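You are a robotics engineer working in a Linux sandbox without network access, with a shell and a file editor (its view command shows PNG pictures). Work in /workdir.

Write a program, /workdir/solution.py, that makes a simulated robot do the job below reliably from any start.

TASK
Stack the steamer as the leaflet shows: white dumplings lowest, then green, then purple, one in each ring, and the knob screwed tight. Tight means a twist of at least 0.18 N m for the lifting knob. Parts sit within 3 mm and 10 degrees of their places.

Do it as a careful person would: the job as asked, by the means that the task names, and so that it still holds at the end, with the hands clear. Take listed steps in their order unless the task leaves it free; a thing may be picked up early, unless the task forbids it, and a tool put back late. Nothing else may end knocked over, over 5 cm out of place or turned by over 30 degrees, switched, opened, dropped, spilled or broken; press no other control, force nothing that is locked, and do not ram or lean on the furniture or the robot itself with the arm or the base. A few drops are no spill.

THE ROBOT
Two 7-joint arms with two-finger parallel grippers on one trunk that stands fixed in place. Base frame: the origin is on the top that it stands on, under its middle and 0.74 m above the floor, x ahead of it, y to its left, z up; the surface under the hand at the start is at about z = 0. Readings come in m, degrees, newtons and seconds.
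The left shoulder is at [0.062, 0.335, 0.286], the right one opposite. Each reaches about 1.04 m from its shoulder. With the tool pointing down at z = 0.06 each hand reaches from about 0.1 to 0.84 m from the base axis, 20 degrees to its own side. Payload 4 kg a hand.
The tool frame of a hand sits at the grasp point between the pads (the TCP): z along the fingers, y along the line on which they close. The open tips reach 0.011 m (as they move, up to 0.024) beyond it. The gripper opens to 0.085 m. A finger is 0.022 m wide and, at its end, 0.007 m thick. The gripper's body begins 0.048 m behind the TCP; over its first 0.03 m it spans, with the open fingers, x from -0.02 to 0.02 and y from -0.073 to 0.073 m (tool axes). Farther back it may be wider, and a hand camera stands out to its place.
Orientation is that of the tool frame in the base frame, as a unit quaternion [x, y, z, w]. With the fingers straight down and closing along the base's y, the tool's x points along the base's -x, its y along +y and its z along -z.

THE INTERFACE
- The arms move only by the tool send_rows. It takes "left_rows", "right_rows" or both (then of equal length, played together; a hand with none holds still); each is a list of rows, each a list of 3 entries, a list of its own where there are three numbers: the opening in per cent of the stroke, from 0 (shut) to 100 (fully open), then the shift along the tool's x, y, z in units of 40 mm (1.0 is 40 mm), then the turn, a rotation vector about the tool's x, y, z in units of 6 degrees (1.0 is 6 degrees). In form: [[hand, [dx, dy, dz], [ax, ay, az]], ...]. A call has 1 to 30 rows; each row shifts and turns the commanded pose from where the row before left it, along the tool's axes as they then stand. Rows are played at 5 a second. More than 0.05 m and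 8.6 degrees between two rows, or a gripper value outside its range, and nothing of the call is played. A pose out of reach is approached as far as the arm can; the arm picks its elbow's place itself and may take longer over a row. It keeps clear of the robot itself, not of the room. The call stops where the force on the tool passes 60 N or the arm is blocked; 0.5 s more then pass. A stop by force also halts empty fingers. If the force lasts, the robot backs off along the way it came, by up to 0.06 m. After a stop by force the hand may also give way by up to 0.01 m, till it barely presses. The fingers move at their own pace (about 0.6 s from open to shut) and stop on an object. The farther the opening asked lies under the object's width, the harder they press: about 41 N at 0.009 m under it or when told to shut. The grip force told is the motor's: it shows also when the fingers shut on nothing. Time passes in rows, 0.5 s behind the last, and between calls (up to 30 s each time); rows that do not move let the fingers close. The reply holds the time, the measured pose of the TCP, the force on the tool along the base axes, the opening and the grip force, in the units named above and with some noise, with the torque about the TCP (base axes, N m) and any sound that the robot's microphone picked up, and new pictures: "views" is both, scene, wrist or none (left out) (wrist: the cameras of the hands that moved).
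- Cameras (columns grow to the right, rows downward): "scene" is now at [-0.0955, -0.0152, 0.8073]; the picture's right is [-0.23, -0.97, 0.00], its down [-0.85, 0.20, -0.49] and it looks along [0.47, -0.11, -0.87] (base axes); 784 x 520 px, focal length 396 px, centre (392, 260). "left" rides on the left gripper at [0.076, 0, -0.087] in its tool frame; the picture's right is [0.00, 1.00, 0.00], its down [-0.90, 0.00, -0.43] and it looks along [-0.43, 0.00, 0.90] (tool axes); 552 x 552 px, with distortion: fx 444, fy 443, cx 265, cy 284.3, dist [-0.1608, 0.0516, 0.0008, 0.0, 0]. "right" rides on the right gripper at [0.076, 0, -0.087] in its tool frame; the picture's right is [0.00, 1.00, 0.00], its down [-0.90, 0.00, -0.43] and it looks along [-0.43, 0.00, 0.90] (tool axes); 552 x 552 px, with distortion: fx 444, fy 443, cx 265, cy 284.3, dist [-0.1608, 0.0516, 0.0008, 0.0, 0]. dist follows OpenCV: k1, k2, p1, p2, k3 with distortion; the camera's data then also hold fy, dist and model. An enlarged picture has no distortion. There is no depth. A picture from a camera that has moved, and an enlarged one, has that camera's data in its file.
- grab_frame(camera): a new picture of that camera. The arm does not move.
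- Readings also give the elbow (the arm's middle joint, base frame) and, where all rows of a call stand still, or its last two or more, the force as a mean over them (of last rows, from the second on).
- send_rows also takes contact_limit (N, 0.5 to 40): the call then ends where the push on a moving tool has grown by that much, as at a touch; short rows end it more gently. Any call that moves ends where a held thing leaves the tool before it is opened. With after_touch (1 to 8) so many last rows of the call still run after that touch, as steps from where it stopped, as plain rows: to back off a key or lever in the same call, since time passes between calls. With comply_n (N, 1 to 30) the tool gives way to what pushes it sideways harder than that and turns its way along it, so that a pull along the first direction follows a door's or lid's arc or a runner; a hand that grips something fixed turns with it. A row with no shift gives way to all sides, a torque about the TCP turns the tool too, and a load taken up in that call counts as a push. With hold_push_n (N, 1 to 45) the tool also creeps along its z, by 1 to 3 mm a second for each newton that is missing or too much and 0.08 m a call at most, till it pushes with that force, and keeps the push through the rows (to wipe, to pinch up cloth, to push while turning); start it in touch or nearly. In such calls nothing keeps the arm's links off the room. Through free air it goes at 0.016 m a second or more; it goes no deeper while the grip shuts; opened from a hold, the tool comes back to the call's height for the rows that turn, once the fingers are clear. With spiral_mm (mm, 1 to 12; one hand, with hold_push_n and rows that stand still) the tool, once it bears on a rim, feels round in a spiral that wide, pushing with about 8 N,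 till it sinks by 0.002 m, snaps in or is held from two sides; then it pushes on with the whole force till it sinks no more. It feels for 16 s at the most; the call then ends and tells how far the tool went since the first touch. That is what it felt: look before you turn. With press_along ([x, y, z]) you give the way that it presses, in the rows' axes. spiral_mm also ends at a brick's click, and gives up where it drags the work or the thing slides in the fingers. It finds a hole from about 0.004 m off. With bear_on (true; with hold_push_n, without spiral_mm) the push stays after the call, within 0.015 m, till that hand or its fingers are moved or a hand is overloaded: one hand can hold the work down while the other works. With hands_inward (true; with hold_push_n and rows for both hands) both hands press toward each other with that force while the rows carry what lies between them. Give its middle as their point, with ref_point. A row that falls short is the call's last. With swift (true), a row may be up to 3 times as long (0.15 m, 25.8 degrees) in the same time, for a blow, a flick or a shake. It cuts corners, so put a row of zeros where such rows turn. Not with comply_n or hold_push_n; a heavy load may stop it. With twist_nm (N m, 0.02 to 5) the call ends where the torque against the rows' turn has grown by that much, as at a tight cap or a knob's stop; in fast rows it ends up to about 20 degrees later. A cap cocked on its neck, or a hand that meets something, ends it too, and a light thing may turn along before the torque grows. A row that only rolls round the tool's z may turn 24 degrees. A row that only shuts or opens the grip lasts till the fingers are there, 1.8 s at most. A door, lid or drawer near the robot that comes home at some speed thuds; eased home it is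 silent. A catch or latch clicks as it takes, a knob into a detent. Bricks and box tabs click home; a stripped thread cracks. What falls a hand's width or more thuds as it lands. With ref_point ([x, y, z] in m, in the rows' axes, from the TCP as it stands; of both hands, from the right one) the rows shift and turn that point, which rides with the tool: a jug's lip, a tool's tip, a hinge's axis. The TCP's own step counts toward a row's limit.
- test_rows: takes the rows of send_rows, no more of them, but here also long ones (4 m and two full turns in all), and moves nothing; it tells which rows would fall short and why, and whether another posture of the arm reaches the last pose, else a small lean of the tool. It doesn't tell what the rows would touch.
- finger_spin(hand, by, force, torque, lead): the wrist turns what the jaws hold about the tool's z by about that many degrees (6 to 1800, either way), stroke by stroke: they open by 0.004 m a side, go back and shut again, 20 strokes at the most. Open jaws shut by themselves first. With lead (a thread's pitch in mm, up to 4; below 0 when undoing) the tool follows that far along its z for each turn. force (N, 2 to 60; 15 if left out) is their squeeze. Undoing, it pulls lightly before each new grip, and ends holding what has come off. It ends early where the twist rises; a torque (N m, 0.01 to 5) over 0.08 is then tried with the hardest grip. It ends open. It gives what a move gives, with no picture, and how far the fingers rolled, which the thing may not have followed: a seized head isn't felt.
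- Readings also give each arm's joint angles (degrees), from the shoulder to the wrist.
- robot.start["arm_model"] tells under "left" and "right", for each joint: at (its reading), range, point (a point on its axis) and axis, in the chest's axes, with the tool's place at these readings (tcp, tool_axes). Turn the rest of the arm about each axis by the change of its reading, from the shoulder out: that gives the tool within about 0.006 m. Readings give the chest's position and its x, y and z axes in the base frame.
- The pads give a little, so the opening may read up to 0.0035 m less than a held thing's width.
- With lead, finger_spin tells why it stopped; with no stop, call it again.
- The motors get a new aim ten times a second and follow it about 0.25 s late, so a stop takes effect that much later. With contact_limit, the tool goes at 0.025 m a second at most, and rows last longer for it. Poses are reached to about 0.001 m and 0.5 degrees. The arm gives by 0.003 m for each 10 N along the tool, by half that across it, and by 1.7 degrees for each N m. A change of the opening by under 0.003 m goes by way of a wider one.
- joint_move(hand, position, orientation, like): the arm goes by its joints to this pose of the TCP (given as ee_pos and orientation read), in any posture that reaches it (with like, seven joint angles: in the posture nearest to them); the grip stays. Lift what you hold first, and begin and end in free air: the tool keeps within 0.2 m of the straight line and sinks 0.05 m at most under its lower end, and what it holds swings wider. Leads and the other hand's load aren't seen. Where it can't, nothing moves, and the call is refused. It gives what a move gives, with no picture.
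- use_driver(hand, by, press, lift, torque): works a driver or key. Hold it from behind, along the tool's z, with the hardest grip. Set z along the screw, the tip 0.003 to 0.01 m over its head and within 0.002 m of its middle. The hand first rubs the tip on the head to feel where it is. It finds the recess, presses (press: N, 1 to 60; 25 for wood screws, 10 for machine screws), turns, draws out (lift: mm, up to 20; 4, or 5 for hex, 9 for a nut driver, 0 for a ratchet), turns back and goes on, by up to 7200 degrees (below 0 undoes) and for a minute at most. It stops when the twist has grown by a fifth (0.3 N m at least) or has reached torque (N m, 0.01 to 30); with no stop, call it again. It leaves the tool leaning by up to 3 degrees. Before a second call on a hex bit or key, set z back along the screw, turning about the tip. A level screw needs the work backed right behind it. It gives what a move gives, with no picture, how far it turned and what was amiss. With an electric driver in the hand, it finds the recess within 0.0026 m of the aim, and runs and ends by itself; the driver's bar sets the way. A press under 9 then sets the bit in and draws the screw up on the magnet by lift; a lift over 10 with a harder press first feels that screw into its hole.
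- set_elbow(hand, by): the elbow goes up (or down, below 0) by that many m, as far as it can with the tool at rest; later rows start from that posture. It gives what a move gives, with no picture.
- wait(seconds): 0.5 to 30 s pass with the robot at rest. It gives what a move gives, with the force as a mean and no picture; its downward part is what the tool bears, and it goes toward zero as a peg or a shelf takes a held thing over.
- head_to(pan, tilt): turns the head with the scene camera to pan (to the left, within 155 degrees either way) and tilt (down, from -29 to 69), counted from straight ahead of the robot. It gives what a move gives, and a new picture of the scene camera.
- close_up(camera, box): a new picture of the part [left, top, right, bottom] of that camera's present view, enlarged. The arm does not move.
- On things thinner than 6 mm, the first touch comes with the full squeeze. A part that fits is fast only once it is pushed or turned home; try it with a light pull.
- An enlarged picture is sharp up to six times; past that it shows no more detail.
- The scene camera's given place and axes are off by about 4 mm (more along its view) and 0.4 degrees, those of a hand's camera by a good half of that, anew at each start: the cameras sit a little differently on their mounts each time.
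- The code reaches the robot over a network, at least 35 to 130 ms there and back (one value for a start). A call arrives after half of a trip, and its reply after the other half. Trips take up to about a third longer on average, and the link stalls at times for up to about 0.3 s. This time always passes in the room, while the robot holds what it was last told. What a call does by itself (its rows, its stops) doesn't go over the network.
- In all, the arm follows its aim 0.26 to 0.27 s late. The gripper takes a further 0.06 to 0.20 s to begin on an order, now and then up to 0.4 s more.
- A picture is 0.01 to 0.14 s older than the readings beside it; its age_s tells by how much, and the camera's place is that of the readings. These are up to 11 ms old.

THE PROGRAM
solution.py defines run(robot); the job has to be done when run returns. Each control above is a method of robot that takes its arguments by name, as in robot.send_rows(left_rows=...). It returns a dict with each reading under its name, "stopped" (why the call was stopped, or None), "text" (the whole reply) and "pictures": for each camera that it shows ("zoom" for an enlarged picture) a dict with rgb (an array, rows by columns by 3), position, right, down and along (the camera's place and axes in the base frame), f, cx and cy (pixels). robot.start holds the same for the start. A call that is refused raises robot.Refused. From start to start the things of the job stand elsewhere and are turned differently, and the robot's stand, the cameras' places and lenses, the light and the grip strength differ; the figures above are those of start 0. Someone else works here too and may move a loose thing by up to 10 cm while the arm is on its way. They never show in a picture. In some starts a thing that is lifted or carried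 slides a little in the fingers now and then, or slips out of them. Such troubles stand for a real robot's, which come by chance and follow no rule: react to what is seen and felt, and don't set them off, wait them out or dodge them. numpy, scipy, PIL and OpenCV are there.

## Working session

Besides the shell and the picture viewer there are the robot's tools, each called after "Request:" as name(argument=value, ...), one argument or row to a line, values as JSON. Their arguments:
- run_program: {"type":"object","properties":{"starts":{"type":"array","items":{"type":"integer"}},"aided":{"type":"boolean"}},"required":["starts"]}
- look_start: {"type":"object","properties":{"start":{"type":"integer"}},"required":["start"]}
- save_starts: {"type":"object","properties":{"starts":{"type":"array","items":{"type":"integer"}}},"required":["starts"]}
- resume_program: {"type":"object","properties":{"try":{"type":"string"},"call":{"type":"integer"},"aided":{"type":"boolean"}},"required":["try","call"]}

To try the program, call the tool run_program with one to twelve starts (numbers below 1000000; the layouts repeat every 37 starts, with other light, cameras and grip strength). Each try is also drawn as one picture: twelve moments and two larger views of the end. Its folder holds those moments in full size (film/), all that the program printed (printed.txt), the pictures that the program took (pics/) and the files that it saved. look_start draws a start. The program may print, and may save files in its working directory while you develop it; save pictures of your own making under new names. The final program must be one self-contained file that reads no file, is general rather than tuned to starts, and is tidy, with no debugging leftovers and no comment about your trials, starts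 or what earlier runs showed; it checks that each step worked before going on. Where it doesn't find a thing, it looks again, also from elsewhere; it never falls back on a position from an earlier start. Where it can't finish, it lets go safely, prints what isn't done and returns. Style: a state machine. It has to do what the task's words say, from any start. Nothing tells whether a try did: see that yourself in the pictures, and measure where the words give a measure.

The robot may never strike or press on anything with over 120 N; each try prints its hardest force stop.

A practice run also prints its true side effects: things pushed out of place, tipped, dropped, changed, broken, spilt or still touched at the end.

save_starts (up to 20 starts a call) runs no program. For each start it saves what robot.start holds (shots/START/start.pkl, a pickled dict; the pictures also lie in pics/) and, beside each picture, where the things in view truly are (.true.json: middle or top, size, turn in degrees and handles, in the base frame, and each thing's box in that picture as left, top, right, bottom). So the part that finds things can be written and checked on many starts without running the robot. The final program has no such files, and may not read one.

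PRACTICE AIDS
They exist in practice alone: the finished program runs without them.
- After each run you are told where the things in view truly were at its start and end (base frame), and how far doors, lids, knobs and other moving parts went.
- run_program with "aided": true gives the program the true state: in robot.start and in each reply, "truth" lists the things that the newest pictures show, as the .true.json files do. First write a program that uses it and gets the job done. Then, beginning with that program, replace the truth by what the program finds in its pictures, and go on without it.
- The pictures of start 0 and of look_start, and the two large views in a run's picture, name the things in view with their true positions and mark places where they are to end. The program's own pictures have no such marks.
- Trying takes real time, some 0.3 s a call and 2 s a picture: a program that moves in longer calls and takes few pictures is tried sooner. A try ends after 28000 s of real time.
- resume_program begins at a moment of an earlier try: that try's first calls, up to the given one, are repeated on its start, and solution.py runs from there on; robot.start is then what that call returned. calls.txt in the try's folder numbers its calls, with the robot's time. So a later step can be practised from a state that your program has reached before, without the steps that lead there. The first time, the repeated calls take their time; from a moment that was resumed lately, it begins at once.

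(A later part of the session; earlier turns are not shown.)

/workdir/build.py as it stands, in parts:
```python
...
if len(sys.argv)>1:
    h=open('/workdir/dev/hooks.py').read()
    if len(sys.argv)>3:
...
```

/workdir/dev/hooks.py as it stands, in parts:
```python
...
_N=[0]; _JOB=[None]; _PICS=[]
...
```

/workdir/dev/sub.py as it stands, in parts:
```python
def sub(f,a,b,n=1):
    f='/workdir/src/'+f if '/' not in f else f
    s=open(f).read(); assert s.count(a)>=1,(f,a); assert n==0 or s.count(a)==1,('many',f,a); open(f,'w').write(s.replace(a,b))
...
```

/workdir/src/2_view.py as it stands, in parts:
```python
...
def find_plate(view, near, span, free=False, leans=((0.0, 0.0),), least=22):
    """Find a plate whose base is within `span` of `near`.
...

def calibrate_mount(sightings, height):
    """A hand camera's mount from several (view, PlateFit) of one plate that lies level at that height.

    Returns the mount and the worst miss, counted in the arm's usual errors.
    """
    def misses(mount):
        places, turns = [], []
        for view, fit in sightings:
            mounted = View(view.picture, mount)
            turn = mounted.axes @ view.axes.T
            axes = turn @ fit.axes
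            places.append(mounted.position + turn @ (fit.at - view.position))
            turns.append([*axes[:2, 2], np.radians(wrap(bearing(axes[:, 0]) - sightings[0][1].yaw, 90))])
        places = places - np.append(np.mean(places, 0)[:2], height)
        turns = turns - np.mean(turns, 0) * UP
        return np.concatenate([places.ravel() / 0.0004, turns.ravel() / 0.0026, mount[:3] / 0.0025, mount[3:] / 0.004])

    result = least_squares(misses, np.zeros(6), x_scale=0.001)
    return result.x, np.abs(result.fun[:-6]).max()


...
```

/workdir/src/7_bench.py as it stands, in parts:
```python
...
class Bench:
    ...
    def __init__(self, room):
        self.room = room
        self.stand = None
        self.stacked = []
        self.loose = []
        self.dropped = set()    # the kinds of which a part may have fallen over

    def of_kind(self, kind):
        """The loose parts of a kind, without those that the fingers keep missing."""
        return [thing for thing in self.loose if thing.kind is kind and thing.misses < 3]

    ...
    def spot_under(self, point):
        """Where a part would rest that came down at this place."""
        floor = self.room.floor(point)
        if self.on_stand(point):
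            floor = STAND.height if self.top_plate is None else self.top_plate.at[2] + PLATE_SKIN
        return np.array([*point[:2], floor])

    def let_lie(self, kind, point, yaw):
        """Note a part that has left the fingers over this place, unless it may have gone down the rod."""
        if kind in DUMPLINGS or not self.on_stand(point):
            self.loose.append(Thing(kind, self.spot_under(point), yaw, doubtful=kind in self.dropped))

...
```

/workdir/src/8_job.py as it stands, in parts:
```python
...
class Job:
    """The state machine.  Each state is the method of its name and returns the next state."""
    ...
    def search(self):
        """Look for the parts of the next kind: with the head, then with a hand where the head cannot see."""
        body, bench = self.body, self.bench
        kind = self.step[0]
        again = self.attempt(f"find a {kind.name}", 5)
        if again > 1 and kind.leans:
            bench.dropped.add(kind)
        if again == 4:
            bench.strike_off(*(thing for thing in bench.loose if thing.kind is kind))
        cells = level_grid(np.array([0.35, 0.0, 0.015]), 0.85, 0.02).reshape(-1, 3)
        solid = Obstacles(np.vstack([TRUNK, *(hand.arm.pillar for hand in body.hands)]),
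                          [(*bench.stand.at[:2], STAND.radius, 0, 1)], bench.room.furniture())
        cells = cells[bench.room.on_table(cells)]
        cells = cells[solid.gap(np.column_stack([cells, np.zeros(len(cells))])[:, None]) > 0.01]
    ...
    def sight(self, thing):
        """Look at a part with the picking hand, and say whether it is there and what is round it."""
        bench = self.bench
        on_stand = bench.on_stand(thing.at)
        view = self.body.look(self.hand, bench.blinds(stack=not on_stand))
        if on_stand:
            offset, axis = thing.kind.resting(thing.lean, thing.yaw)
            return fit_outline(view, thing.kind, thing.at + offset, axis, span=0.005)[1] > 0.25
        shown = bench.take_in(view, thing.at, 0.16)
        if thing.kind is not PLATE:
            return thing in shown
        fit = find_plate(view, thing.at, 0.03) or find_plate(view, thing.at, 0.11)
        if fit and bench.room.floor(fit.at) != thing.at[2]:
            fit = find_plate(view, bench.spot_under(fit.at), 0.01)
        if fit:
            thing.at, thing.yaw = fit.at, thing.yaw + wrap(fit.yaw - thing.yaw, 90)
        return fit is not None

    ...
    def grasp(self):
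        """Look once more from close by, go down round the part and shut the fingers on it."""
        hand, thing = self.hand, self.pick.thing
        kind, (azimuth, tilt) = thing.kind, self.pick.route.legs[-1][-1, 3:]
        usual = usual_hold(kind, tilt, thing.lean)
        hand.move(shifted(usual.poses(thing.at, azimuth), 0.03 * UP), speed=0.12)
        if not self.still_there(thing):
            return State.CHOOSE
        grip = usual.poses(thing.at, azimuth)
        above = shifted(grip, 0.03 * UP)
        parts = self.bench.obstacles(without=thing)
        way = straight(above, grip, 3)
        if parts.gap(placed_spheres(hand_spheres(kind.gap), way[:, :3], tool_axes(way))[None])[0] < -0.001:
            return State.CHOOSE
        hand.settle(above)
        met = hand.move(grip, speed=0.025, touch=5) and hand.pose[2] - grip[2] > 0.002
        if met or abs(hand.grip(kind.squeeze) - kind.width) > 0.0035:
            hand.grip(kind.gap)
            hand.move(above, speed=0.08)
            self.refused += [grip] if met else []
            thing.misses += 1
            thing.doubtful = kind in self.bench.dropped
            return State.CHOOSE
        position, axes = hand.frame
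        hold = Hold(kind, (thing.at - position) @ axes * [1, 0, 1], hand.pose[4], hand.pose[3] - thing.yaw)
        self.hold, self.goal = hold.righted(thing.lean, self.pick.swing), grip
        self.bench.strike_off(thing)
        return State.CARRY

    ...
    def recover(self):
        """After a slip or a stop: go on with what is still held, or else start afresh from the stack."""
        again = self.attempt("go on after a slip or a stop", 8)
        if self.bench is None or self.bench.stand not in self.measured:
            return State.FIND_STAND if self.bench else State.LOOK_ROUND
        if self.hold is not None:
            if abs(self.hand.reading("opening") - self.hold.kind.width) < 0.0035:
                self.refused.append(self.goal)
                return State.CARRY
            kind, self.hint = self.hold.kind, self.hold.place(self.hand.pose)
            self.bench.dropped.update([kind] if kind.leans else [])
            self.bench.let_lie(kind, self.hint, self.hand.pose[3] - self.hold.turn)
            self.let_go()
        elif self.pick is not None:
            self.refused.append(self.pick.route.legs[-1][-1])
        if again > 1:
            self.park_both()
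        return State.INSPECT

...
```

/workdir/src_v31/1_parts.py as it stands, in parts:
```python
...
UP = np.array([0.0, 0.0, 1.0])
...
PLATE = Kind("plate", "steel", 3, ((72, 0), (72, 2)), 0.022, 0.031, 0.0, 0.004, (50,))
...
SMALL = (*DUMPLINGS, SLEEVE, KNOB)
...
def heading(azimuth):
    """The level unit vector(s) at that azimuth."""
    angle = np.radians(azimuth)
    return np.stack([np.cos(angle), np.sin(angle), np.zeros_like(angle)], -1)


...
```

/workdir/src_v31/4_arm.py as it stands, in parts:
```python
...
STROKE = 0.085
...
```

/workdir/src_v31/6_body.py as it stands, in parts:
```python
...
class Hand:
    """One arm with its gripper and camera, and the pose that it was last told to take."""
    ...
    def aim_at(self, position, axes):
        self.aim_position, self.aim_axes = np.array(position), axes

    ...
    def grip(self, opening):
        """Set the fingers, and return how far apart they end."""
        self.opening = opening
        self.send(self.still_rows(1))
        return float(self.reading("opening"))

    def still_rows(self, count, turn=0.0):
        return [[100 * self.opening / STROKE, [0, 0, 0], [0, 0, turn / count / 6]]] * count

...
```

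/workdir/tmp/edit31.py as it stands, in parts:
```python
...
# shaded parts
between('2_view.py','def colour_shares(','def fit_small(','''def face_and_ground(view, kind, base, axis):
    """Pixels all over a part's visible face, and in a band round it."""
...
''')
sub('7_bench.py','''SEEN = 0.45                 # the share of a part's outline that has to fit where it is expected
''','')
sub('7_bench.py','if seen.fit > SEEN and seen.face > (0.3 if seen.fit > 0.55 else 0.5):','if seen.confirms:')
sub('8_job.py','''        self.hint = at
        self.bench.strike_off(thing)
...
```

Request:
resume_program(
  try="031_start46",
  call=544,
  aided=true,
)

```text
start 46: the program ran to its end; ended at 1272 s after 228 calls; force stops 0; side effects: none; picture: runs/032_start46/film.png
truly, at the start (base frame, m): steamer stand middle [0.364, 0.146, 0.093], turned 8.0 degrees; steaming plate middle [0.466, 0.512, 0.013], turned -70.0 degrees; white dumpling middle [0.558, -0.229, 0.015], turned 161.0 degrees; white dumpling middle [0.411, -0.181, 0.019], turned -59.0 degrees; white dumpling middle [0.52, 0.169, 0.015], turned -5.0 degrees; white dumpling middle [0.467, -0.29, 0.015], turned 41.0 degrees; spacer sleeve middle [0.228, 0.387, 0.02], turned 73.0 degrees; steaming plate middle [0.466, 0.346, 0.013], turned -35.0 degrees; green dumpling middle [0.261, -0.172, 0.019], turned -143.0 degrees; green dumpling middle [0.201, -0.02, 0.015], turned 103.0 degrees; green dumpling middle [0.556, -0.108, 0.015], turned 66.0 degrees; green dumpling middle [0.394, -0.088, 0.019], turned -10.0 degrees; spacer sleeve middle [0.157, 0.369, 0.016], turned -32.0 degrees; steaming plate middle [0.3, 0.512, 0.013], turned -90.0 degrees; purple dumpling middle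 [0.494, 0.105, 0.015], turned -13.0 degrees; purple dumpling middle [0.373, -0.306, 0.015], turned -84.0 degrees
truly, at the end (base frame, m): steamer stand middle [0.364, 0.147, 0.093], turned 8.0 degrees; steaming plate middle [0.364, 0.147, 0.132], turned 7.0 degrees; white dumpling middle [0.32, 0.14, 0.046], turned 53.0 degrees; steaming plate middle [0.364, 0.147, 0.036], turned -82.0 degrees; green dumpling middle [0.318, 0.142, 0.094], turned 117.0 degrees; spacer sleeve middle [0.364, 0.146, 0.156], turned -144.0 degrees; steaming plate middle [0.364, 0.146, 0.084], turned -173.0 degrees; purple dumpling middle [0.37, 0.101, 0.142], turned -16.0 degrees; purple dumpling middle [0.41, 0.152, 0.142], turned -137.0 degrees; purple dumpling middle [0.359, 0.192, 0.142], turned -38.0 degrees; purple dumpling middle [0.32, 0.142, 0.142], turned -156.0 degrees; lifting knob middle [0.364, 0.147, 0.184], turned -12.0 degrees
                                                                                                                                                                                                                                                                                                                                                                                                                                                                                                                                                                                                                                                                                                                                                                                                                                                                                                                                                                                                                                                                                                                                                                                                                                                                                                                                                                                                                                                                                                              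                                                                                                                                                                                                                                                                                                                                                                                                                                                                                                                                                                                                                                                                                                                                                                                                                                                                                                                                                                                                                                                         
END stacked 19 clock 1271.7
```

```bash
cd /workdir; grep -v "^   c .*torque\|^ *$" runs/032_start46/printed.txt | cut -c1-220 | head -90
```

```text
[ 829.8] #544 inspect
    stacked 18 stand [0.3641 0.1459 0.    ] 8.5 offs [1.8, 0.4, 0.6, 0.4] loose on it []
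[ 849.9] #552 choose
[ 849.9] #552 search
    stand [0.3641 0.1459 0.    ] 8.5 {'plate': 0, 'white ': 0, 'green ': 0, 'purple': 0, 'sleeve': 0, 'knob': 1}
[ 853.4] #556 choose
[ 853.4] #556 examine
    rests 573 3 knob (array([0.1567, 0.1536, 0.    ]), 180, np.float64(0.0), np.float32(1.0703259)) ('white du', [0.32, 0.139, 0.046], 53.0, 0)
[ 886.4] #573 choose
    pick right knob [0.1567 0.1536 0.    ] grip [-45. -42.] cost 12.7 rest ASIDE SWING 90 cpu 5.2
[ 886.4] #573 approach
    sight 580 True [0.1558 0.1549 0.    ] d [-0.924   1.2376] ('white du', [0.32, 0.139, 0.046], 53.0, 0)
[ 905.5] #580 grasp
    sight 582 True [0.1548 0.1553 0.    ] d [-0.9682  0.4738] ('white du', [0.32, 0.139, 0.046], 53.0, 0)
   c 584 send_rows right [0.1653, 0.1454, 0.0267] F [-0.5, -0.4, -0.1] M [-0.02, 0.02, -0.01] op 0.0521 0.0  {} 
[ 911.6] #585 carry
[ 918.8] #588 put_aside
   c 589 send_rows right [0.2963, -0.0283, 0.0403] F [0.0, -0.3, -0.4] M [0.01, -0.01, -0.02] op 0.0338 27.7  {} 
   c 590 send_rows right [0.2972, -0.0281, 0.0335] F [-0.9, 0.0, 0.4] M [0.0, -0.01, 0.02] op 0.0338 28.2 stopped in row 9 (right hand): TOUCH {} 
    felt -2.4 off [0.624  1.2047]
[ 925.4] #592 inspect
    stacked 18 stand [0.3642 0.146  0.    ] 8.5 offs [1.8, 0.4, 0.6, 0.4] loose on it []
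[ 944.0] #600 choose
[ 944.0] #600 examine
    rests 616 3 knob (array([ 0.3083, -0.0354,  0.004 ]), 90, np.float64(330.0), np.float32(0.9365952)) ('white du', [0.37, 0.101, 0.046], 64.0, 0)
[ 971.8] #616 choose
    pick left knob [ 0.3083 -0.0354  0.004 ] grip [-30. -36.] cost 14.5  ASIDE SWING 90 cpu 1.0
[ 971.8] #616 approach
    sight 619 True [ 0.3079 -0.035   0.004 ] d [-0.425   0.3701] ('lifting ', [0.308, -0.035, 0.021], -121.0, 90)
[ 977.5] #619 grasp
    sight 621 True [ 0.3084 -0.0356  0.004 ] d [ 0.4754 -0.618 ] ('lifting ', [0.308, -0.035, 0.021], -121.0, 90)
   c 624 send_rows left [0.3151, -0.0402, 0.0332] F [-0.1, -0.3, -0.2] M [-0.04, -0.02, -0.02] op 0.0526 0.0  {} 
[ 984.9] #625 carry
[ 991.5] #628 put_aside
   c 629 send_rows left [0.2304, 0.0698, 0.0243] F [-0.1, 0.4, 0.2] M [0.03, 0.01, 0.01] op 0.0331 28.2  {} 
   c 630 send_rows left [0.2301, 0.0705, 0.0226] F [-0.5, -0.5, 0.4] M [0.01, 0.01, 0.0] op 0.0331 27.8 stopped in row 5 (left hand): TOUCH {} 
    felt 2.9 off [ 0.1    -0.3186]
[ 997.4] #632 inspect
    stacked 18 stand [0.364  0.1462 0.    ] 8.4 offs [1.9, 0.4, 0.7, 0.4] loose on it []
[1013.9] #639 choose
[1013.9] #639 examine
    rests 653 3 knob (array([0.2299, 0.0828, 0.    ]), 0, 0.0, np.float32(0.92078185)) ('white du', [0.32, 0.139, 0.046], 53.0, 0)
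[1036.2] #653 choose
    pick left knob [0.2299 0.0828 0.    ] grip [-150.    0.] cost 4.0    cpu 1.5
[1036.2] #653 approach
    sight 656 True [0.2301 0.0826 0.    ] d [ 0.2462 -0.14  ] ('lifting ', [0.23, 0.082, 0.012], 23.0, 0)
[1040.3] #656 grasp
    sight 658 True [0.2304 0.0829 0.    ] d [0.2455 0.2658] ('lifting ', [0.23, 0.082, 0.012], 23.0, 0)
   c 661 send_rows left [0.2299, 0.0829, 0.0293] F [-0.1, 0.3, -0.1] M [-0.01, 0.01, -0.02] op 0.0523 0.0  {} 
[1047.5] #662 carry
[1051.8] #665 set_knob
   c 670 send_rows left [0.3635, 0.1465, 0.2133] F [-0.4, -0.2, -0.3] M [0.01, -0.01, -0.03] op 0.0357 28.1  {} 
   c 671 send_rows left [0.3642, 0.1463, 0.2072] F [-0.1, -0.3, 0.1] M [-0.02, -0.03, 0.01] op 0.0357 27.6 stopped in row 7 (left hand): TOUCH {} 
    felt -1.1 off [0.5022 0.2607]
[1060.8] #673 inspect
    stacked 19 stand [0.3645 0.1465 0.    ] 8.5 offs [1.8, 0.8, 0.3, 0.4] loose on it []
[1062.8] #676 choose
[1062.8] #676 screw_tight
    knob height 679 0.17752178888129339
   c 686 send_rows left [0.3635, 0.1447, 0.2015] F [-3.1, -3.0, 9.8] M [0.08, 0.03, -0.01] op 0.0337 27.7  {} 
   c 693 send_rows left [0.3639, 0.1462, 0.2006] F [-2.2, 0.8, 6.4] M [0.07, 0.08, 0.03] op 0.0355 27.8  {} 
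   c 699 send_rows left [0.3641, 0.1462, 0.2012] F [0.2, -1.7, 6.1] M [0.09, 0.1, 0.0] op 0.0351 27.7  {} 
   c 704 send_rows left [0.3639, 0.1459, 0.2011] F [-3.4, -3.1, 7.1] M [0.1, 0.04, 0.0] op 0.0338 27.6  {} 
   c 709 send_rows left [0.3641, 0.1464, 0.2002] F [-2.2, 0.3, 7.3] M [0.04, 0.05, 0.04] op 0.0358 28.2  {} 
   c 714 send_rows left [0.3639, 0.1459, 0.1996] F [-3.1, -2.3, 7.6] M [0.06, 0.06, 0.01] op 0.0359 27.9  {} 
   c 722 send_rows left [0.3642, 0.1461, 0.2005] F [-1.7, 1.3, 7.7] M [0.04, 0.08, 0.02] op 0.0329 27.7  {} 
   c 727 send_rows left [0.3639, 0.1461, 0.2006] F [-2.3, 1.2, 7.5] M [0.1, 0.04, 0.01] op 0.0356 28.2  {} 
   c 732 send_rows left [0.3641, 0.146, 0.2009] F [-4.0, -2.5, 6.7] M [0.1, 0.11, 0.03] op 0.0357 27.9  {} 
    knob height 762 0.17228405064485255
[1247.0] #763 inspect
    stacked 19 stand [0.3643 0.1469 0.    ] 7.0 offs [0.5, 0.5, 1.7, 0.5] loose on it []
[1266.3] #770 choose
[1266.3] #770 finish
The steamer is stacked and its knob is tight.
END stacked 19 clock 1271.7
```

```bash
cd /workdir; grep -n "dropped" src/*; cat > tmp/edit32.py <<'E'
import sys; sys.path.insert(0,'/workdir/dev')
from sub import *
sub('2_view.py','''def calibrate_mount(''','''def find_plate_askew(view, spot):
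    """Find a plate near a spot that has come down with one edge on something, or None."""
    fits = [find_plate(view, spot + PLATE.radius * lean * UP, 0.11, free=True,
                       leans=lean * heading(np.arange(0, 360, 45 if lean else 360))[:, :2])
            for lean in np.radians((0, 7, 14))]
    fit = max(filter(None, fits), key=lambda fit: len(fit.dots), default=None)
    return fit if fit and fit.lean > 2.5 else None


def calibrate_mount(''')
sub('7_bench.py','''        self.dropped = set()    # the kinds of which a part may have fallen over
''','''        self.dropped = set()    # the kinds of which a part may have fallen

    def may_be_toppled(self, kind):
        return kind in self.dropped and kind in SMALL
''')
sub('7_bench.py','doubtful=kind in self.dropped))','doubtful=self.may_be_toppled(kind)))')
sub('8_job.py','thing.doubtful = kind in self.bench.dropped','thing.doubtful = self.bench.may_be_toppled(kind)')
sub('8_job.py','self.bench.dropped.update([kind] if kind.leans else [])','self.bench.dropped.add(kind)')
sub('8_job.py','if again > 1 and kind.leans:','if again > 1:')
sub('8_job.py','''            fit = find_plate(view, bench.spot_under(fit.at), 0.01)
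''','''            fit = find_plate(view, bench.spot_under(fit.at), 0.01)
        if PLATE in bench.dropped:
            fit = find_plate_askew(view, bench.spot_under(thing.at)) or fit
''')
E
python tmp/edit32.py
cat > tmp/x_drop.py <<'E'
_carry=Job.carry; _send=Hand.send; _ARM=[None]; _DONE=set(); _RNG=[None]
_P={'plate':0.55,'sleeve':0.4,'knob':0.7}
def _tcarry(self):
    if _RNG[0] is None: _RNG[0]=np.random.default_rng(int(self.body.robot.start['pictures']['scene']['rgb'].sum()))
    key=len(self.bench.stacked)
    if key not in _DONE:
        _DONE.add(key)
        if _RNG[0].random()<_P.get(self.hold.kind.name,0.14): _ARM[0]=[_RNG[0].uniform(0.05,0.3),self.hold.kind]
    try: return _carry(self)
    finally: _ARM[0]=None
Job.carry=_tcarry
def _tsend(self,rows,**o):
    if _ARM[0]:
        for k,r in enumerate(rows):
            _ARM[0][0]-=0.04*np.linalg.norm(r[1])
            if _ARM[0][0]<0:
                kind=_ARM[0][1]; _ARM[0]=None
                rows=rows[:k]+[[100*kind.gap/STROKE,*x[1:]] for x in (rows[k:]+self.still_rows(2))[:2]]
                _send(self,rows); self.aim_at(*self.frame); print('DROP',_N[0],kind.name,self.pose)
                self.grip(0.0); raise Slipped
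    return _send(self,rows,**o)
Hand.send=_tsend
E
python build.py dev tmp/x_drop.py
```

```text
src/2_view.py:338:    They are taken to stand upright unless one of that kind has been dropped.
src/2_view.py:340:    dropped, found = kind in bench.dropped, []
src/2_view.py:342:                                      kind.ways_to_rest(12) if dropped else [(0, 0.0)]):
src/2_view.py:343:        thing = Thing(kind, bench.spot_under(place), yaw, lean, doubtful=dropped)
src/7_bench.py:27:        self.dropped = set()    # the kinds of which a part may have fallen over
src/7_bench.py:78:            self.loose.append(Thing(kind, self.spot_under(point), yaw, doubtful=kind in self.dropped))
src/8_job.py:329:            bench.dropped.add(kind)
src/8_job.py:371:        self.attempt("see how a dropped part lies", 14)
src/8_job.py:548:            thing.doubtful = kind in self.bench.dropped
src/8_job.py:771:            self.bench.dropped.update([kind] if kind.leans else [])
2712 lines
```

Request:
run_program(
  starts=[20,21,22,23,24,25,26,74,77,79,80,82],
  aided=true,
)

```text
start 20: the program ran to its end; ended at 1342 s after 837 calls; force stops 0; side effects: none; picture: runs/033_start20/film.png
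truly, at the start (base frame, m): steamer stand middle [0.36, 0.148, 0.093], turned -91.0 degrees; steaming plate middle [0.466, 0.512, 0.013], turned -70.0 degrees; white dumpling middle [0.165, -0.175, 0.015], turned -74.0 degrees; white dumpling middle [0.249, -0.281, 0.015], turned 16.0 degrees; white dumpling middle [0.588, -0.147, 0.015], turned 62.0 degrees; white dumpling middle [0.192, 0.019, 0.015], turned 60.0 degrees; spacer sleeve middle [0.269, 0.411, 0.02], turned 45.0 degrees; steaming plate middle [0.466, 0.346, 0.013], turned -35.0 degrees; green dumpling middle [0.481, 0.084, 0.015], turned -169.0 degrees; green dumpling middle [0.38, -0.291, 0.015], turned -59.0 degrees; green dumpling middle [0.262, -0.127, 0.019], turned 6.0 degrees; green dumpling middle [0.33, -0.09, 0.019], turned -40.0 degrees; spacer sleeve middle [0.169, 0.4, 0.016], turned -175.0 degrees; steaming plate middle [0.3, 0.512, 0.013], turned -90.0 degrees; purple dumpling middle [0.448, -0.04, 0.019], turned 21.0 degrees; purple dumpling middle [0.183, 0.141, 0.015], turned 120.0 degrees
truly, at the end (base frame, m): steamer stand middle [0.36, 0.149, 0.093], turned -91.0 degrees; steaming plate middle [0.36, 0.149, 0.084], turned -92.0 degrees; white dumpling middle [0.314, 0.15, 0.046], turned 73.0 degrees; spacer sleeve middle [0.36, 0.149, 0.156], turned 2.0 degrees; steaming plate middle [0.36, 0.149, 0.132], turned -92.0 degrees; green dumpling middle [0.313, 0.151, 0.094], turned 168.0 degrees; steaming plate middle [0.36, 0.149, 0.037], turned 179.0 degrees; purple dumpling middle [0.359, 0.105, 0.142], turned 35.0 degrees; purple dumpling middle [0.315, 0.152, 0.142], turned 29.0 degrees; purple dumpling middle [0.405, 0.147, 0.142], turned 106.0 degrees; purple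 dumpling middle [0.362, 0.194, 0.142], turned -98.0 degrees; lifting knob middle [0.36, 0.149, 0.184], turned 99.0 degrees
                                                                                                                                                                                                                                                                                                                                                                                                                                                                                                                                                                                                                                                                                                                                                                                                                                                                                                                                                                                                                                                                                                                                                                                                                                                                                                                                                                                                                                                                                                                                                                                                                                                                                                                                                                                                                                                                                                                                                                                                                                                                                                                                                                                                                                                                                                                                                                    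                                                                                                                                                                                                   
END stacked 19 clock 1341.8

start 21: the program ran to its end; ended at 1747 s after 998 calls; force stops 0; side effects: none; picture: runs/033_start21/film.png
truly, at the start (base frame, m): steamer stand middle [0.329, -0.021, 0.093], turned -86.0 degrees; steaming plate middle [0.466, 0.362, 0.013], turned -70.0 degrees; white dumpling middle [0.151, -0.113, 0.015], turned 179.0 degrees; white dumpling middle [0.271, -0.412, 0.015], turned 81.0 degrees; white dumpling middle [0.418, -0.322, 0.019], turned -164.0 degrees; white dumpling middle [0.298, -0.171, 0.019], turned 45.0 degrees; spacer sleeve middle [0.173, 0.098, 0.016], turned -89.0 degrees; steaming plate middle [0.466, 0.196, 0.013], turned -35.0 degrees; green dumpling middle [0.372, -0.164, 0.019], turned 37.0 degrees; green dumpling middle [0.465, -0.221, 0.019], turned -76.0 degrees; green dumpling middle [0.51, -0.089, 0.015], turned -174.0 degrees; green dumpling middle [0.101, -0.198, 0.015], turned 168.0 degrees; spacer sleeve middle [0.215, -0.019, 0.016], turned 83.0 degrees; steaming plate middle [0.3, 0.362, 0.013], turned -90.0 degrees; purple dumpling middle [0.464, 0.054, 0.015], turned -77.0 degrees; purple dumpling middle [0.168, -0.217, 0.015], turned 27.0 degrees
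truly, at the end (base frame, m): steamer stand middle [0.329, -0.02, 0.093], turned -85.0 degrees; steaming plate middle [0.329, -0.02, 0.132], turned -86.0 degrees; white dumpling middle [0.335, -0.065, 0.046], turned 14.0 degrees; white dumpling middle [0.284, -0.024, 0.046], turned 33.0 degrees; steaming plate middle [0.329, -0.02, 0.036], turned -85.0 degrees; green dumpling middle [0.374, -0.016, 0.094], turned 48.0 degrees; green dumpling middle [0.283, -0.022, 0.094], turned 63.0 degrees; green dumpling middle [0.332, -0.064, 0.094], turned 160.0 degrees; green dumpling middle [0.327, 0.025, 0.094], turned -154.0 degrees; spacer sleeve middle [0.329, -0.019, 0.108], turned 87.0 degrees; steaming plate middle [0.329, -0.019, 0.084], turned -176.0 degrees; purple dumpling middle [0.374, -0.015, 0.142], turned -40.0 degrees; purple dumpling middle [0.284, -0.022, 0.142], turned 132.0 degrees; purple dumpling middle [0.327, 0.026, 0.142], turned -46.0 degrees; purple dumpling middle [0.332, -0.065, 0.142], turned 88.0 degrees; spacer sleeve middle [0.329, -0.02, 0.156], turned 70.0 degrees
                                                                                                                                                                                                                                                                                                                                                                                                                                                                                                                                                                                                                                                                                                                                                                                                                                                                                                                                                                                                                                                                                                                                                                                                                                                                                                                                        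                                                                                                                                                                                                                                                                                                                                                                                                                                                                                                                                                                                                                                                                                                                                                                                                                                                                                                                                                                                                                                                                                                                                                                                                                               
END stacked 19 clock 1747.4

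start 22: the program ran to its end; ended at 1360 s after 834 calls; force stops 0; side effects: none; picture: runs/033_start22/film.png
truly, at the start (base frame, m): steamer stand middle [0.358, -0.017, 0.093], turned -87.0 degrees; steaming plate middle [0.466, 0.362, 0.013], turned -70.0 degrees; white dumpling middle [0.384, -0.152, 0.019], turned -82.0 degrees; white dumpling middle [0.582, -0.299, 0.015], turned -96.0 degrees; white dumpling middle [0.413, -0.422, 0.015], turned -93.0 degrees; white dumpling middle [0.505, -0.295, 0.019], turned 124.0 degrees; spacer sleeve middle [0.198, -0.033, 0.016], turned -11.0 degrees; steaming plate middle [0.466, 0.196, 0.013], turned -35.0 degrees; green dumpling middle [0.304, -0.314, 0.019], turned -127.0 degrees; green dumpling middle [0.169, -0.302, 0.015], turned 58.0 degrees; green dumpling middle [0.411, -0.325, 0.019], turned -156.0 degrees; green dumpling middle [0.486, 0.056, 0.015], turned 108.0 degrees; spacer sleeve middle [0.519, -0.008, 0.016], turned 151.0 degrees; steaming plate middle [0.3, 0.362, 0.013], turned -90.0 degrees; purple dumpling middle [0.263, -0.246, 0.019], turned -91.0 degrees; purple dumpling middle [0.527, -0.416, 0.015], turned -48.0 degrees
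truly, at the end (base frame, m): steamer stand middle [0.358, -0.017, 0.093], turned -86.0 degrees; steaming plate middle [0.358, -0.017, 0.132], turned -88.0 degrees; white dumpling middle [0.312, -0.019, 0.046], turned 30.0 degrees; steaming plate middle [0.358, -0.018, 0.084], turned 3.0 degrees; green dumpling middle [0.313, -0.019, 0.094], turned 99.0 degrees; steaming plate middle [0.358, -0.017, 0.036], turned -177.0 degrees; purple dumpling middle [0.359, -0.062, 0.142], turned 166.0 degrees; purple dumpling middle [0.356, 0.029, 0.142], turned -78.0 degrees; purple dumpling middle [0.406, -0.014, 0.142], turned -39.0 degrees; purple dumpling middle [0.312, -0.019, 0.142], turned 120.0 degrees; spacer sleeve middle [0.358, -0.017, 0.156], turned 101.0 degrees; lifting knob middle [0.358, -0.017, 0.184], turned -90.0 degrees
truly, parts that move: rice cooker heat dial turns from 210 (shut) to 0 (open) degrees: 210 at the start, 210 to 210 on the way, 210 at the end
                                                                                                                                                                                                                                                                                                                                                                                                                                                                                                                                                                                                                                                                                                                                                                                                                                                                                                                                                                                                                                                                                                                                                                                                                                                                                                                                                                                                                                                                 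                                                                                                                                                                                                                                                                                                                                                                                                                                                                                                                                                                                                                                                                                                                                                                                                                                                                                                                                                                                                                                                                                                      
END stacked 19 clock 1360.2

start 23: the program ran to its end; ended at 1522 s after 901 calls; force stops 0; side effects: none; picture: runs/033_start23/film.png
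truly, at the start (base frame, m): steamer stand middle [0.302, 0.146, 0.093], turned -87.0 degrees; steaming plate middle [0.416, 0.512, 0.013], turned -70.0 degrees; white dumpling middle [0.464, 0.088, 0.015], turned -130.0 degrees; white dumpling middle [0.1, -0.101, 0.015], turned 29.0 degrees; white dumpling middle [0.419, -0.089, 0.019], turned 8.0 degrees; white dumpling middle [0.41, -0.023, 0.019], turned 97.0 degrees; spacer sleeve middle [0.416, 0.199, 0.016], turned 33.0 degrees; steaming plate middle [0.416, 0.346, 0.013], turned -35.0 degrees; green dumpling middle [0.185, 0.206, 0.015], turned -92.0 degrees; green dumpling middle [0.345, -0.238, 0.015], turned 136.0 degrees; green dumpling middle [0.122, -0.224, 0.015], turned 120.0 degrees; green dumpling middle [0.222, -0.025, 0.019], turned -18.0 degrees; spacer sleeve middle [0.168, 0.08, 0.016], turned -78.0 degrees; steaming plate middle [0.25, 0.512, 0.013], turned -90.0 degrees; purple dumpling middle [0.441, -0.294, 0.015], turned 108.0 degrees; purple dumpling middle [0.275, -0.29, 0.015], turned 172.0 degrees
truly, at the end (base frame, m): steamer stand middle [0.302, 0.147, 0.093], turned -85.0 degrees; steaming plate middle [0.302, 0.147, 0.084], turned -176.0 degrees; white dumpling middle [0.254, 0.142, 0.046], turned -126.0 degrees; spacer sleeve middle [0.302, 0.147, 0.156], turned 11.0 degrees; steaming plate middle [0.302, 0.147, 0.036], turned -86.0 degrees; green dumpling middle [0.256, 0.144, 0.094], turned -118.0 degrees; steaming plate middle [0.302, 0.147, 0.132], turned -176.0 degrees; purple dumpling middle [0.299, 0.192, 0.142], turned 75.0 degrees; purple dumpling middle [0.257, 0.145, 0.142], turned -19.0 degrees; purple dumpling middle [0.348, 0.149, 0.142], turned 144.0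 degrees; purple dumpling middle [0.303, 0.1, 0.142], turned 29.0 degrees; lifting knob middle [0.302, 0.147, 0.184], turned -92.0 degrees
truly, parts that move: rice cooker heat dial turns from 210 (shut) to 0 (open) degrees: 210 at the start, 210 to 210 on the way, 210 at the end
                                                                                                                                                                                                                                                                                                                                                                                                                                                                                                                                                                                                                                                                                                                                                                                                                                                                                                                                                                                                                                                                                                                                                                                                                                                                                                                                                                                                                                                                                                                                                                                                                                                                                                                                                                                                                                                                                                                                                                                                                                                                                                                                                                                                    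                                                                                                                                                                                                                                                                                                                                                                   
END stacked 19 clock 1522.4

start 24: the program ran to its end; ended at 1429 s after 807 calls; force stops 0; side effects: none; picture: runs/033_start24/film.png
truly, at the start (base frame, m): steamer stand middle [0.348, -0.101, 0.093], turned -90.0 degrees; steaming plate middle [0.466, 0.262, 0.013], turned -70.0 degrees; white dumpling middle [0.2, -0.149, 0.015], turned -60.0 degrees; white dumpling middle [0.277, -0.374, 0.019], turned -106.0 degrees; white dumpling middle [0.198, -0.228, 0.015], turned -19.0 degrees; spacer sleeve middle [0.449, -0.039, 0.016], turned -94.0 degrees; steaming plate middle [0.466, 0.096, 0.013], turned -35.0 degrees; green dumpling middle [0.383, -0.353, 0.019], turned -167.0 degrees; green dumpling middle [0.314, -0.561, 0.015], turned -62.0 degrees; green dumpling middle [0.509, -0.09, 0.015], turned -150.0 degrees; green dumpling middle [0.215, -0.046, 0.015], turned -116.0 degrees; spacer sleeve middle [0.14, 0.074, 0.016], turned 19.0 degrees; steaming plate middle [0.3, 0.262, 0.013], turned -90.0 degrees; purple dumpling middle [0.437, -0.531, 0.015], turned 121.0 degrees; purple dumpling middle [0.322, -0.283, 0.019], turned 16.0 degrees; purple dumpling middle [0.623, -0.373, 0.015], turned -107.0 degrees
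truly, at the end (base frame, m): steamer stand middle [0.349, -0.1, 0.093], turned -89.0 degrees; steaming plate middle [0.348, -0.1, 0.132], turned 0.0 degrees; white dumpling middle [0.302, -0.1, 0.046], turned 42.0 degrees; white dumpling middle [0.349, -0.145, 0.046], turned -106.0 degrees; spacer sleeve middle [0.348, -0.099, 0.156], turned -54.0 degrees; steaming plate middle [0.348, -0.1, 0.036], turned -90.0 degrees; green dumpling middle [0.348, -0.145, 0.094], turned -146.0 degrees; green dumpling middle [0.302, -0.099, 0.094], turned -161.0 degrees; steaming plate middle [0.348, -0.1, 0.084], turned -90.0 degrees; purple dumpling middle [0.302, -0.099, 0.142], turned -152.0 degrees; purple dumpling middle [0.394, -0.099, 0.142], turned -14.0 degrees; purple dumpling middle [0.349, -0.145, 0.142], turned -69.0 degrees; purple dumpling middle [0.348, -0.053, 0.142], turned -124.0 degrees; lifting knob middle [0.349, -0.1, 0.184], turned -118.0 degrees; rice cooker heat dial middle [0.411, 0.67, 0.222], turned to 210.0 degrees (shut 210.0, open 0.0); rice cooker lid middle [0.541, 0.67, 0.385], turned -90.0 degrees
truly, parts that move: rice cooker heat dial turns from 210 (shut) to 0 (open) degrees: 210 at the start, 210 to 210 on the way, 210 at the end
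                                                                                                                                                                                                                                                                                                                                                                                                                                                                                                                                                                                                                                                                                                                                                                                                                                                                                                                                                                                                                                                                                                                                                                                                                                                                                                                                                                                                                                                                                                                                                                                                                                                                                                                                                                                                                                                                                                                                                                                                                                                                                                                                                                                                                                                                                                                                                                                                                                                                                                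                                                                       
END stacked 19 clock 1429.2

start 25: the program ran to its end; ended at 1082 s after 692 calls; force stops 0; side effects: none; picture: runs/033_start25/film.png
truly, at the start (base frame, m): steamer stand middle [0.334, -0.019, 0.093], turned -86.0 degrees; steaming plate middle [0.466, 0.362, 0.013], turned -70.0 degrees; white dumpling middle [0.279, -0.409, 0.015], turned -55.0 degrees; white dumpling middle [0.267, -0.286, 0.019], turned -167.0 degrees; white dumpling middle [0.508, -0.333, 0.019], turned -162.0 degrees; white dumpling middle [0.342, -0.241, 0.019], turned -172.0 degrees; spacer sleeve middle [0.212, 0.033, 0.016], turned 0.0 degrees; steaming plate middle [0.466, 0.196, 0.013], turned -35.0 degrees; green dumpling middle [0.502, -0.05, 0.015], turned -124.0 degrees; green dumpling middle [0.366, -0.413, 0.015], turned 42.0 degrees; green dumpling middle [0.433, -0.431, 0.015], turned -8.0 degrees; green dumpling middle [0.276, -0.149, 0.019], turned -13.0 degrees; spacer sleeve middle [0.513, 0.012, 0.016], turned 123.0 degrees; steaming plate middle [0.3, 0.362, 0.013], turned -90.0 degrees; purple dumpling middle [0.582, -0.263, 0.015], turned 72.0 degrees; purple dumpling middle [0.083, -0.183, 0.015], turned -5.0 degrees
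truly, at the end (base frame, m): steamer stand middle [0.334, -0.019, 0.093], turned -86.0 degrees; steaming plate middle [0.334, -0.019, 0.132], turned -87.0 degrees; white dumpling middle [0.288, -0.021, 0.046], turned 111.0 degrees; white dumpling middle [0.338, -0.066, 0.046], turned 110.0 degrees; steaming plate middle [0.334, -0.018, 0.036], turned -86.0 degrees; green dumpling middle [0.289, -0.021, 0.094], turned 79.0 degrees; steaming plate middle [0.334, -0.019, 0.084], turned -88.0 degrees; purple dumpling middle [0.336, -0.065, 0.142], turned 75.0 degrees; purple dumpling middle [0.287, -0.021, 0.142], turned 100.0 degrees; purple dumpling middle [0.379, -0.017, 0.142], turned -30.0 degrees; purple dumpling middle [0.332, 0.027, 0.142], turned 110.0 degrees; spacer sleeve middle [0.334, -0.018, 0.156], turned 163.0 degrees; lifting knob middle [0.334, -0.019, 0.184], turned -79.0 degrees
                                                                                                                                                                                                                                                                                                                                                                                                                                                                                                                                                                                                                                                                                                                                                                                                                                                                                                                                                                                                                                                                                                                                                                                                                                                                                                                                                                                                                                                                                                                                             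                                                                                                                                                                                                                                                                                                                                                                                                                                                                                                                                                                                                                                                                                                                                                                                                                                                                                                                                                                                                                          
END stacked 19 clock 1082.3

start 26: the program ran to its end; ended at 1220 s after 749 calls; force stops 0; side effects: none; picture: runs/033_start26/film.png
truly, at the start (base frame, m): steamer stand middle [0.392, -0.026, 0.093], turned 172.0 degrees; steaming plate middle [0.466, 0.362, 0.013], turned -70.0 degrees; white dumpling middle [0.479, -0.222, 0.019], turned 87.0 degrees; white dumpling middle [0.373, -0.162, 0.019], turned -173.0 degrees; white dumpling middle [0.316, -0.229, 0.019], turned 91.0 degrees; white dumpling middle [0.14, -0.288, 0.015], turned -166.0 degrees; spacer sleeve middle [0.528, 0.063, 0.016], turned 68.0 degrees; steaming plate middle [0.466, 0.196, 0.013], turned -35.0 degrees; green dumpling middle [0.274, -0.334, 0.019], turned -157.0 degrees; green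 dumpling middle [0.139, -0.176, 0.015], turned 69.0 degrees; green dumpling middle [0.493, -0.152, 0.019], turned -178.0 degrees; green dumpling middle [0.127, -0.011, 0.015], turned -24.0 degrees; spacer sleeve middle [0.248, 0.067, 0.016], turned 163.0 degrees; steaming plate middle [0.3, 0.362, 0.013], turned -90.0 degrees; purple dumpling middle [0.6, -0.321, 0.015], turned -170.0 degrees; purple dumpling middle [0.275, -0.1, 0.015], turned 91.0 degrees
truly, at the end (base frame, m): steamer stand middle [0.392, -0.026, 0.093], turned 172.0 degrees; steaming plate middle [0.392, -0.026, 0.084], turned -98.0 degrees; white dumpling middle [0.346, -0.021, 0.046], turned 36.0 degrees; steaming plate middle [0.392, -0.026, 0.036], turned -98.0 degrees; green dumpling middle [0.349, -0.02, 0.094], turned 165.0 degrees; steaming plate middle [0.392, -0.026, 0.132], turned 179.0 degrees; purple dumpling middle [0.438, -0.027, 0.142], turned -127.0 degrees; purple dumpling middle [0.39, -0.071, 0.142], turned 89.0 degrees; purple dumpling middle [0.345, -0.025, 0.142], turned 180.0 degrees; purple dumpling middle [0.394, 0.02, 0.142], turned 31.0 degrees; spacer sleeve middle [0.393, -0.026, 0.156], turned -88.0 degrees; lifting knob middle [0.392, -0.026, 0.184], turned 0.0 degrees
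                                                                                                                                                                                                                                                                                                                                                                                                                                                                                                                                                                                                                                                                                                                                                                                                                                                                                                                                                                                                                                                                                                                                                                                                                                                                                                                                                                                                                                                                                                                                                                                                                                                                                                                                                                                                                                                                                                                                                                                                                                                                                                                                                                                                                                                                                                                                                                                                                                                                                                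                                                                       
END stacked 19 clock 1220.1

start 74: the program ran to its end; ended at 1694 s after 989 calls; force stops 0; side effects: none; picture: runs/033_start74/film.png
truly, at the start (base frame, m): steamer stand middle [0.334, -0.107, 0.093], turned 169.0 degrees; steaming plate middle [0.466, 0.262, 0.013], turned -70.0 degrees; white dumpling middle [0.131, -0.131, 0.015], turned 96.0 degrees; white dumpling middle [0.39, -0.513, 0.015], turned -65.0 degrees; white dumpling middle [0.334, -0.258, 0.019], turned -141.0 degrees; white dumpling middle [0.56, -0.396, 0.015], turned 139.0 degrees; spacer sleeve middle [0.474, -0.07, 0.016], turned 18.0 degrees; steaming plate middle [0.466, 0.096, 0.013], turned -35.0 degrees; green dumpling middle [0.177, -0.338, 0.015], turned -18.0 degrees; green dumpling middle [0.525, -0.163, 0.015], turned -148.0 degrees; green dumpling middle [0.388, -0.427, 0.019], turned 103.0 degrees; green dumpling middle [0.446, -0.244, 0.019], turned 26.0 degrees; spacer sleeve middle [0.19, 0.137, 0.016], turned 124.0 degrees; steaming plate middle [0.3, 0.262, 0.013], turned -90.0 degrees; purple dumpling middle [0.269, -0.519, 0.015], turned -163.0 degrees; purple dumpling middle [0.123, -0.198, 0.015], turned 117.0 degrees
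truly, at the end (base frame, m): steamer stand middle [0.334, -0.107, 0.093], turned 169.0 degrees; steaming plate middle [0.335, -0.107, 0.132], turned -12.0 degrees; white dumpling middle [0.325, -0.151, 0.046], turned -68.0 degrees; white dumpling middle [0.288, -0.097, 0.046], turned -7.0 degrees; steaming plate middle [0.335, -0.107, 0.037], turned -101.0 degrees; green dumpling middle [0.288, -0.096, 0.094], turned 120.0 degrees; green dumpling middle [0.324, -0.151, 0.094], turned 46.0 degrees; spacer sleeve middle [0.334, -0.108, 0.156], turned 71.0 degrees; steaming plate middle [0.334, -0.107, 0.084], turned -102.0 degrees; purple dumpling middle [0.379, -0.117, 0.142], turned -176.0 degrees; purple dumpling middle [0.345, -0.06, 0.142], turned 152.0 degrees; purple dumpling middle [0.325, -0.152, 0.142], turned -55.0 degrees; purple dumpling middle [0.29, -0.096, 0.142], turned 77.0 degrees; lifting knob middle [0.334, -0.107, 0.184], turned 17.0 degrees; rice cooker heat dial middle [0.411, 0.67, 0.222], turned to 210.0 degrees (shut 210.0, open 0.0); rice cooker lid middle [0.541, 0.67, 0.385], turned -90.0 degrees
truly, parts that move: rice cooker heat dial turns from 210 (shut) to 0 (open) degrees: 210 at the start, 210 to 210 on the way, 210 at the end
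                                                                                                                                                                                                                                                                                                                                                                                                                                                                                                                                                                                                                                                                                                                                                                                                                                                                                                                                                                                                                                                                                                                                                                                                                                                                                                                                                                                                                                                                                                                                                                                                                                                                                                                                                                                                                                                                                                                                                                                                                                                                                                                                                                                                                                                                                                                                                                                                                                                                                                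                                                                       
END stacked 19 clock 1693.5

start 77: the program ran to its end; ended at 1843 s after 1110 calls; force stops 0; side effects: none; picture: runs/033_start77/film.png
truly, at the start (base frame, m): steamer stand middle [0.319, -0.199, 0.093], turned 88.0 degrees; steaming plate middle [0.466, 0.162, 0.013], turned -70.0 degrees; white dumpling middle [0.268, -0.348, 0.019], turned 60.0 degrees; white dumpling middle [0.504, -0.347, 0.019], turned 9.0 degrees; white dumpling middle [0.659, -0.491, 0.015], turned 132.0 degrees; white dumpling middle [0.307, -0.44, 0.019], turned 139.0 degrees; spacer sleeve middle [0.49, -0.159, 0.016], turned -126.0 degrees; steaming plate middle [0.466, -0.004, 0.013], turned -35.0 degrees; green dumpling middle [0.169, -0.35, 0.015], turned -175.0 degrees; green dumpling middle [0.512, -0.637, 0.015], turned 21.0 degrees; green dumpling middle [0.523, -0.278, 0.015], turned -103.0 degrees; spacer sleeve middle [0.197, -0.152, 0.016], turned -26.0 degrees; steaming plate middle [0.3, 0.162, 0.013], turned -90.0 degrees; purple dumpling middle [0.26, -0.582, 0.015], turned 86.0 degrees; purple dumpling middle [0.373, -0.439, 0.019], turned 25.0 degrees; purple dumpling middle [0.448, -0.513, 0.019], turned -84.0 degrees
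truly, at the end (base frame, m): steamer stand middle [0.319, -0.198, 0.093], turned 88.0 degrees; steaming plate middle [0.319, -0.198, 0.132], turned 176.0 degrees; white dumpling middle [0.273, -0.196, 0.046], turned -136.0 degrees; white dumpling middle [0.317, -0.245, 0.046], turned -164.0 degrees; white dumpling middle [0.321, -0.153, 0.046], turned -117.0 degrees; steaming plate middle [0.319, -0.199, 0.037], turned 178.0 degrees; green dumpling middle [0.317, -0.245, 0.094], turned 124.0 degrees; green dumpling middle [0.366, -0.201, 0.094], turned -87.0 degrees; green dumpling middle [0.273, -0.198, 0.094], turned -56.0 degrees; green dumpling middle [0.322, -0.154, 0.094], turned 13.0 degrees; spacer sleeve middle [0.319, -0.198, 0.156], turned -51.0 degrees; steaming plate middle [0.319, -0.199, 0.084], turned -93.0 degrees; purple dumpling middle [0.322, -0.152, 0.142], turned -97.0 degrees; purple dumpling middle [0.364, -0.201, 0.142], turned -20.0 degrees; purple dumpling middle [0.315, -0.243, 0.142], turned -37.0 degrees; purple dumpling middle [0.273, -0.196, 0.142], turned 170.0 degrees
truly, parts that move: rice cooker heat dial turns from 210 (shut) to 0 (open) degrees: 210 at the start, 210 to 210 on the way, 210 at the end
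                                                                                                                                                                                                                                                                                                                                                                                                                                                                                                                                                                                                                                                                                                                                                                                                                                                                                                                                                                                                                                                                                                                                                                                                                                                                                                                                                                                                                                                                                                                                                                                                                                                                                                                                                                                                                                                                                                                                                                                                                                                                                                                                                                                                                                                                                                                                                                                                                                                                                                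                                                                       
END stacked 19 clock 1843.3

start 79: the program ran to its end; ended at 910 s after 576 calls; force stops 0; side effects: none; picture: runs/033_start79/film.png
truly, at the start (base frame, m): steamer stand middle [0.401, 0.128, 0.093], turned -177.0 degrees; steaming plate middle [0.416, 0.512, 0.013], turned -70.0 degrees; white dumpling middle [0.512, -0.09, 0.015], turned -167.0 degrees; white dumpling middle [0.366, -0.253, 0.015], turned -38.0 degrees; white dumpling middle [0.195, -0.092, 0.019], turned -43.0 degrees; white dumpling middle [0.499, -0.272, 0.015], turned -140.0 degrees; spacer sleeve middle [0.143, 0.346, 0.016], turned 105.0 degrees; steaming plate middle [0.416, 0.346, 0.013], turned -35.0 degrees; green dumpling middle [0.073, -0.166, 0.015], turned 158.0 degrees; green dumpling middle [0.509, -0.185, 0.015], turned -41.0 degrees; green dumpling middle [0.309, -0.052, 0.019], turned -154.0 degrees; green dumpling middle [0.27, -0.258, 0.015], turned -18.0 degrees; spacer sleeve middle [0.139, 0.114, 0.016], turned -73.0 degrees; steaming plate middle [0.25, 0.512, 0.013], turned -90.0 degrees; purple dumpling middle [0.22, -0.158, 0.019], turned 169.0 degrees; purple dumpling middle [0.393, -0.005, 0.019], turned -28.0 degrees
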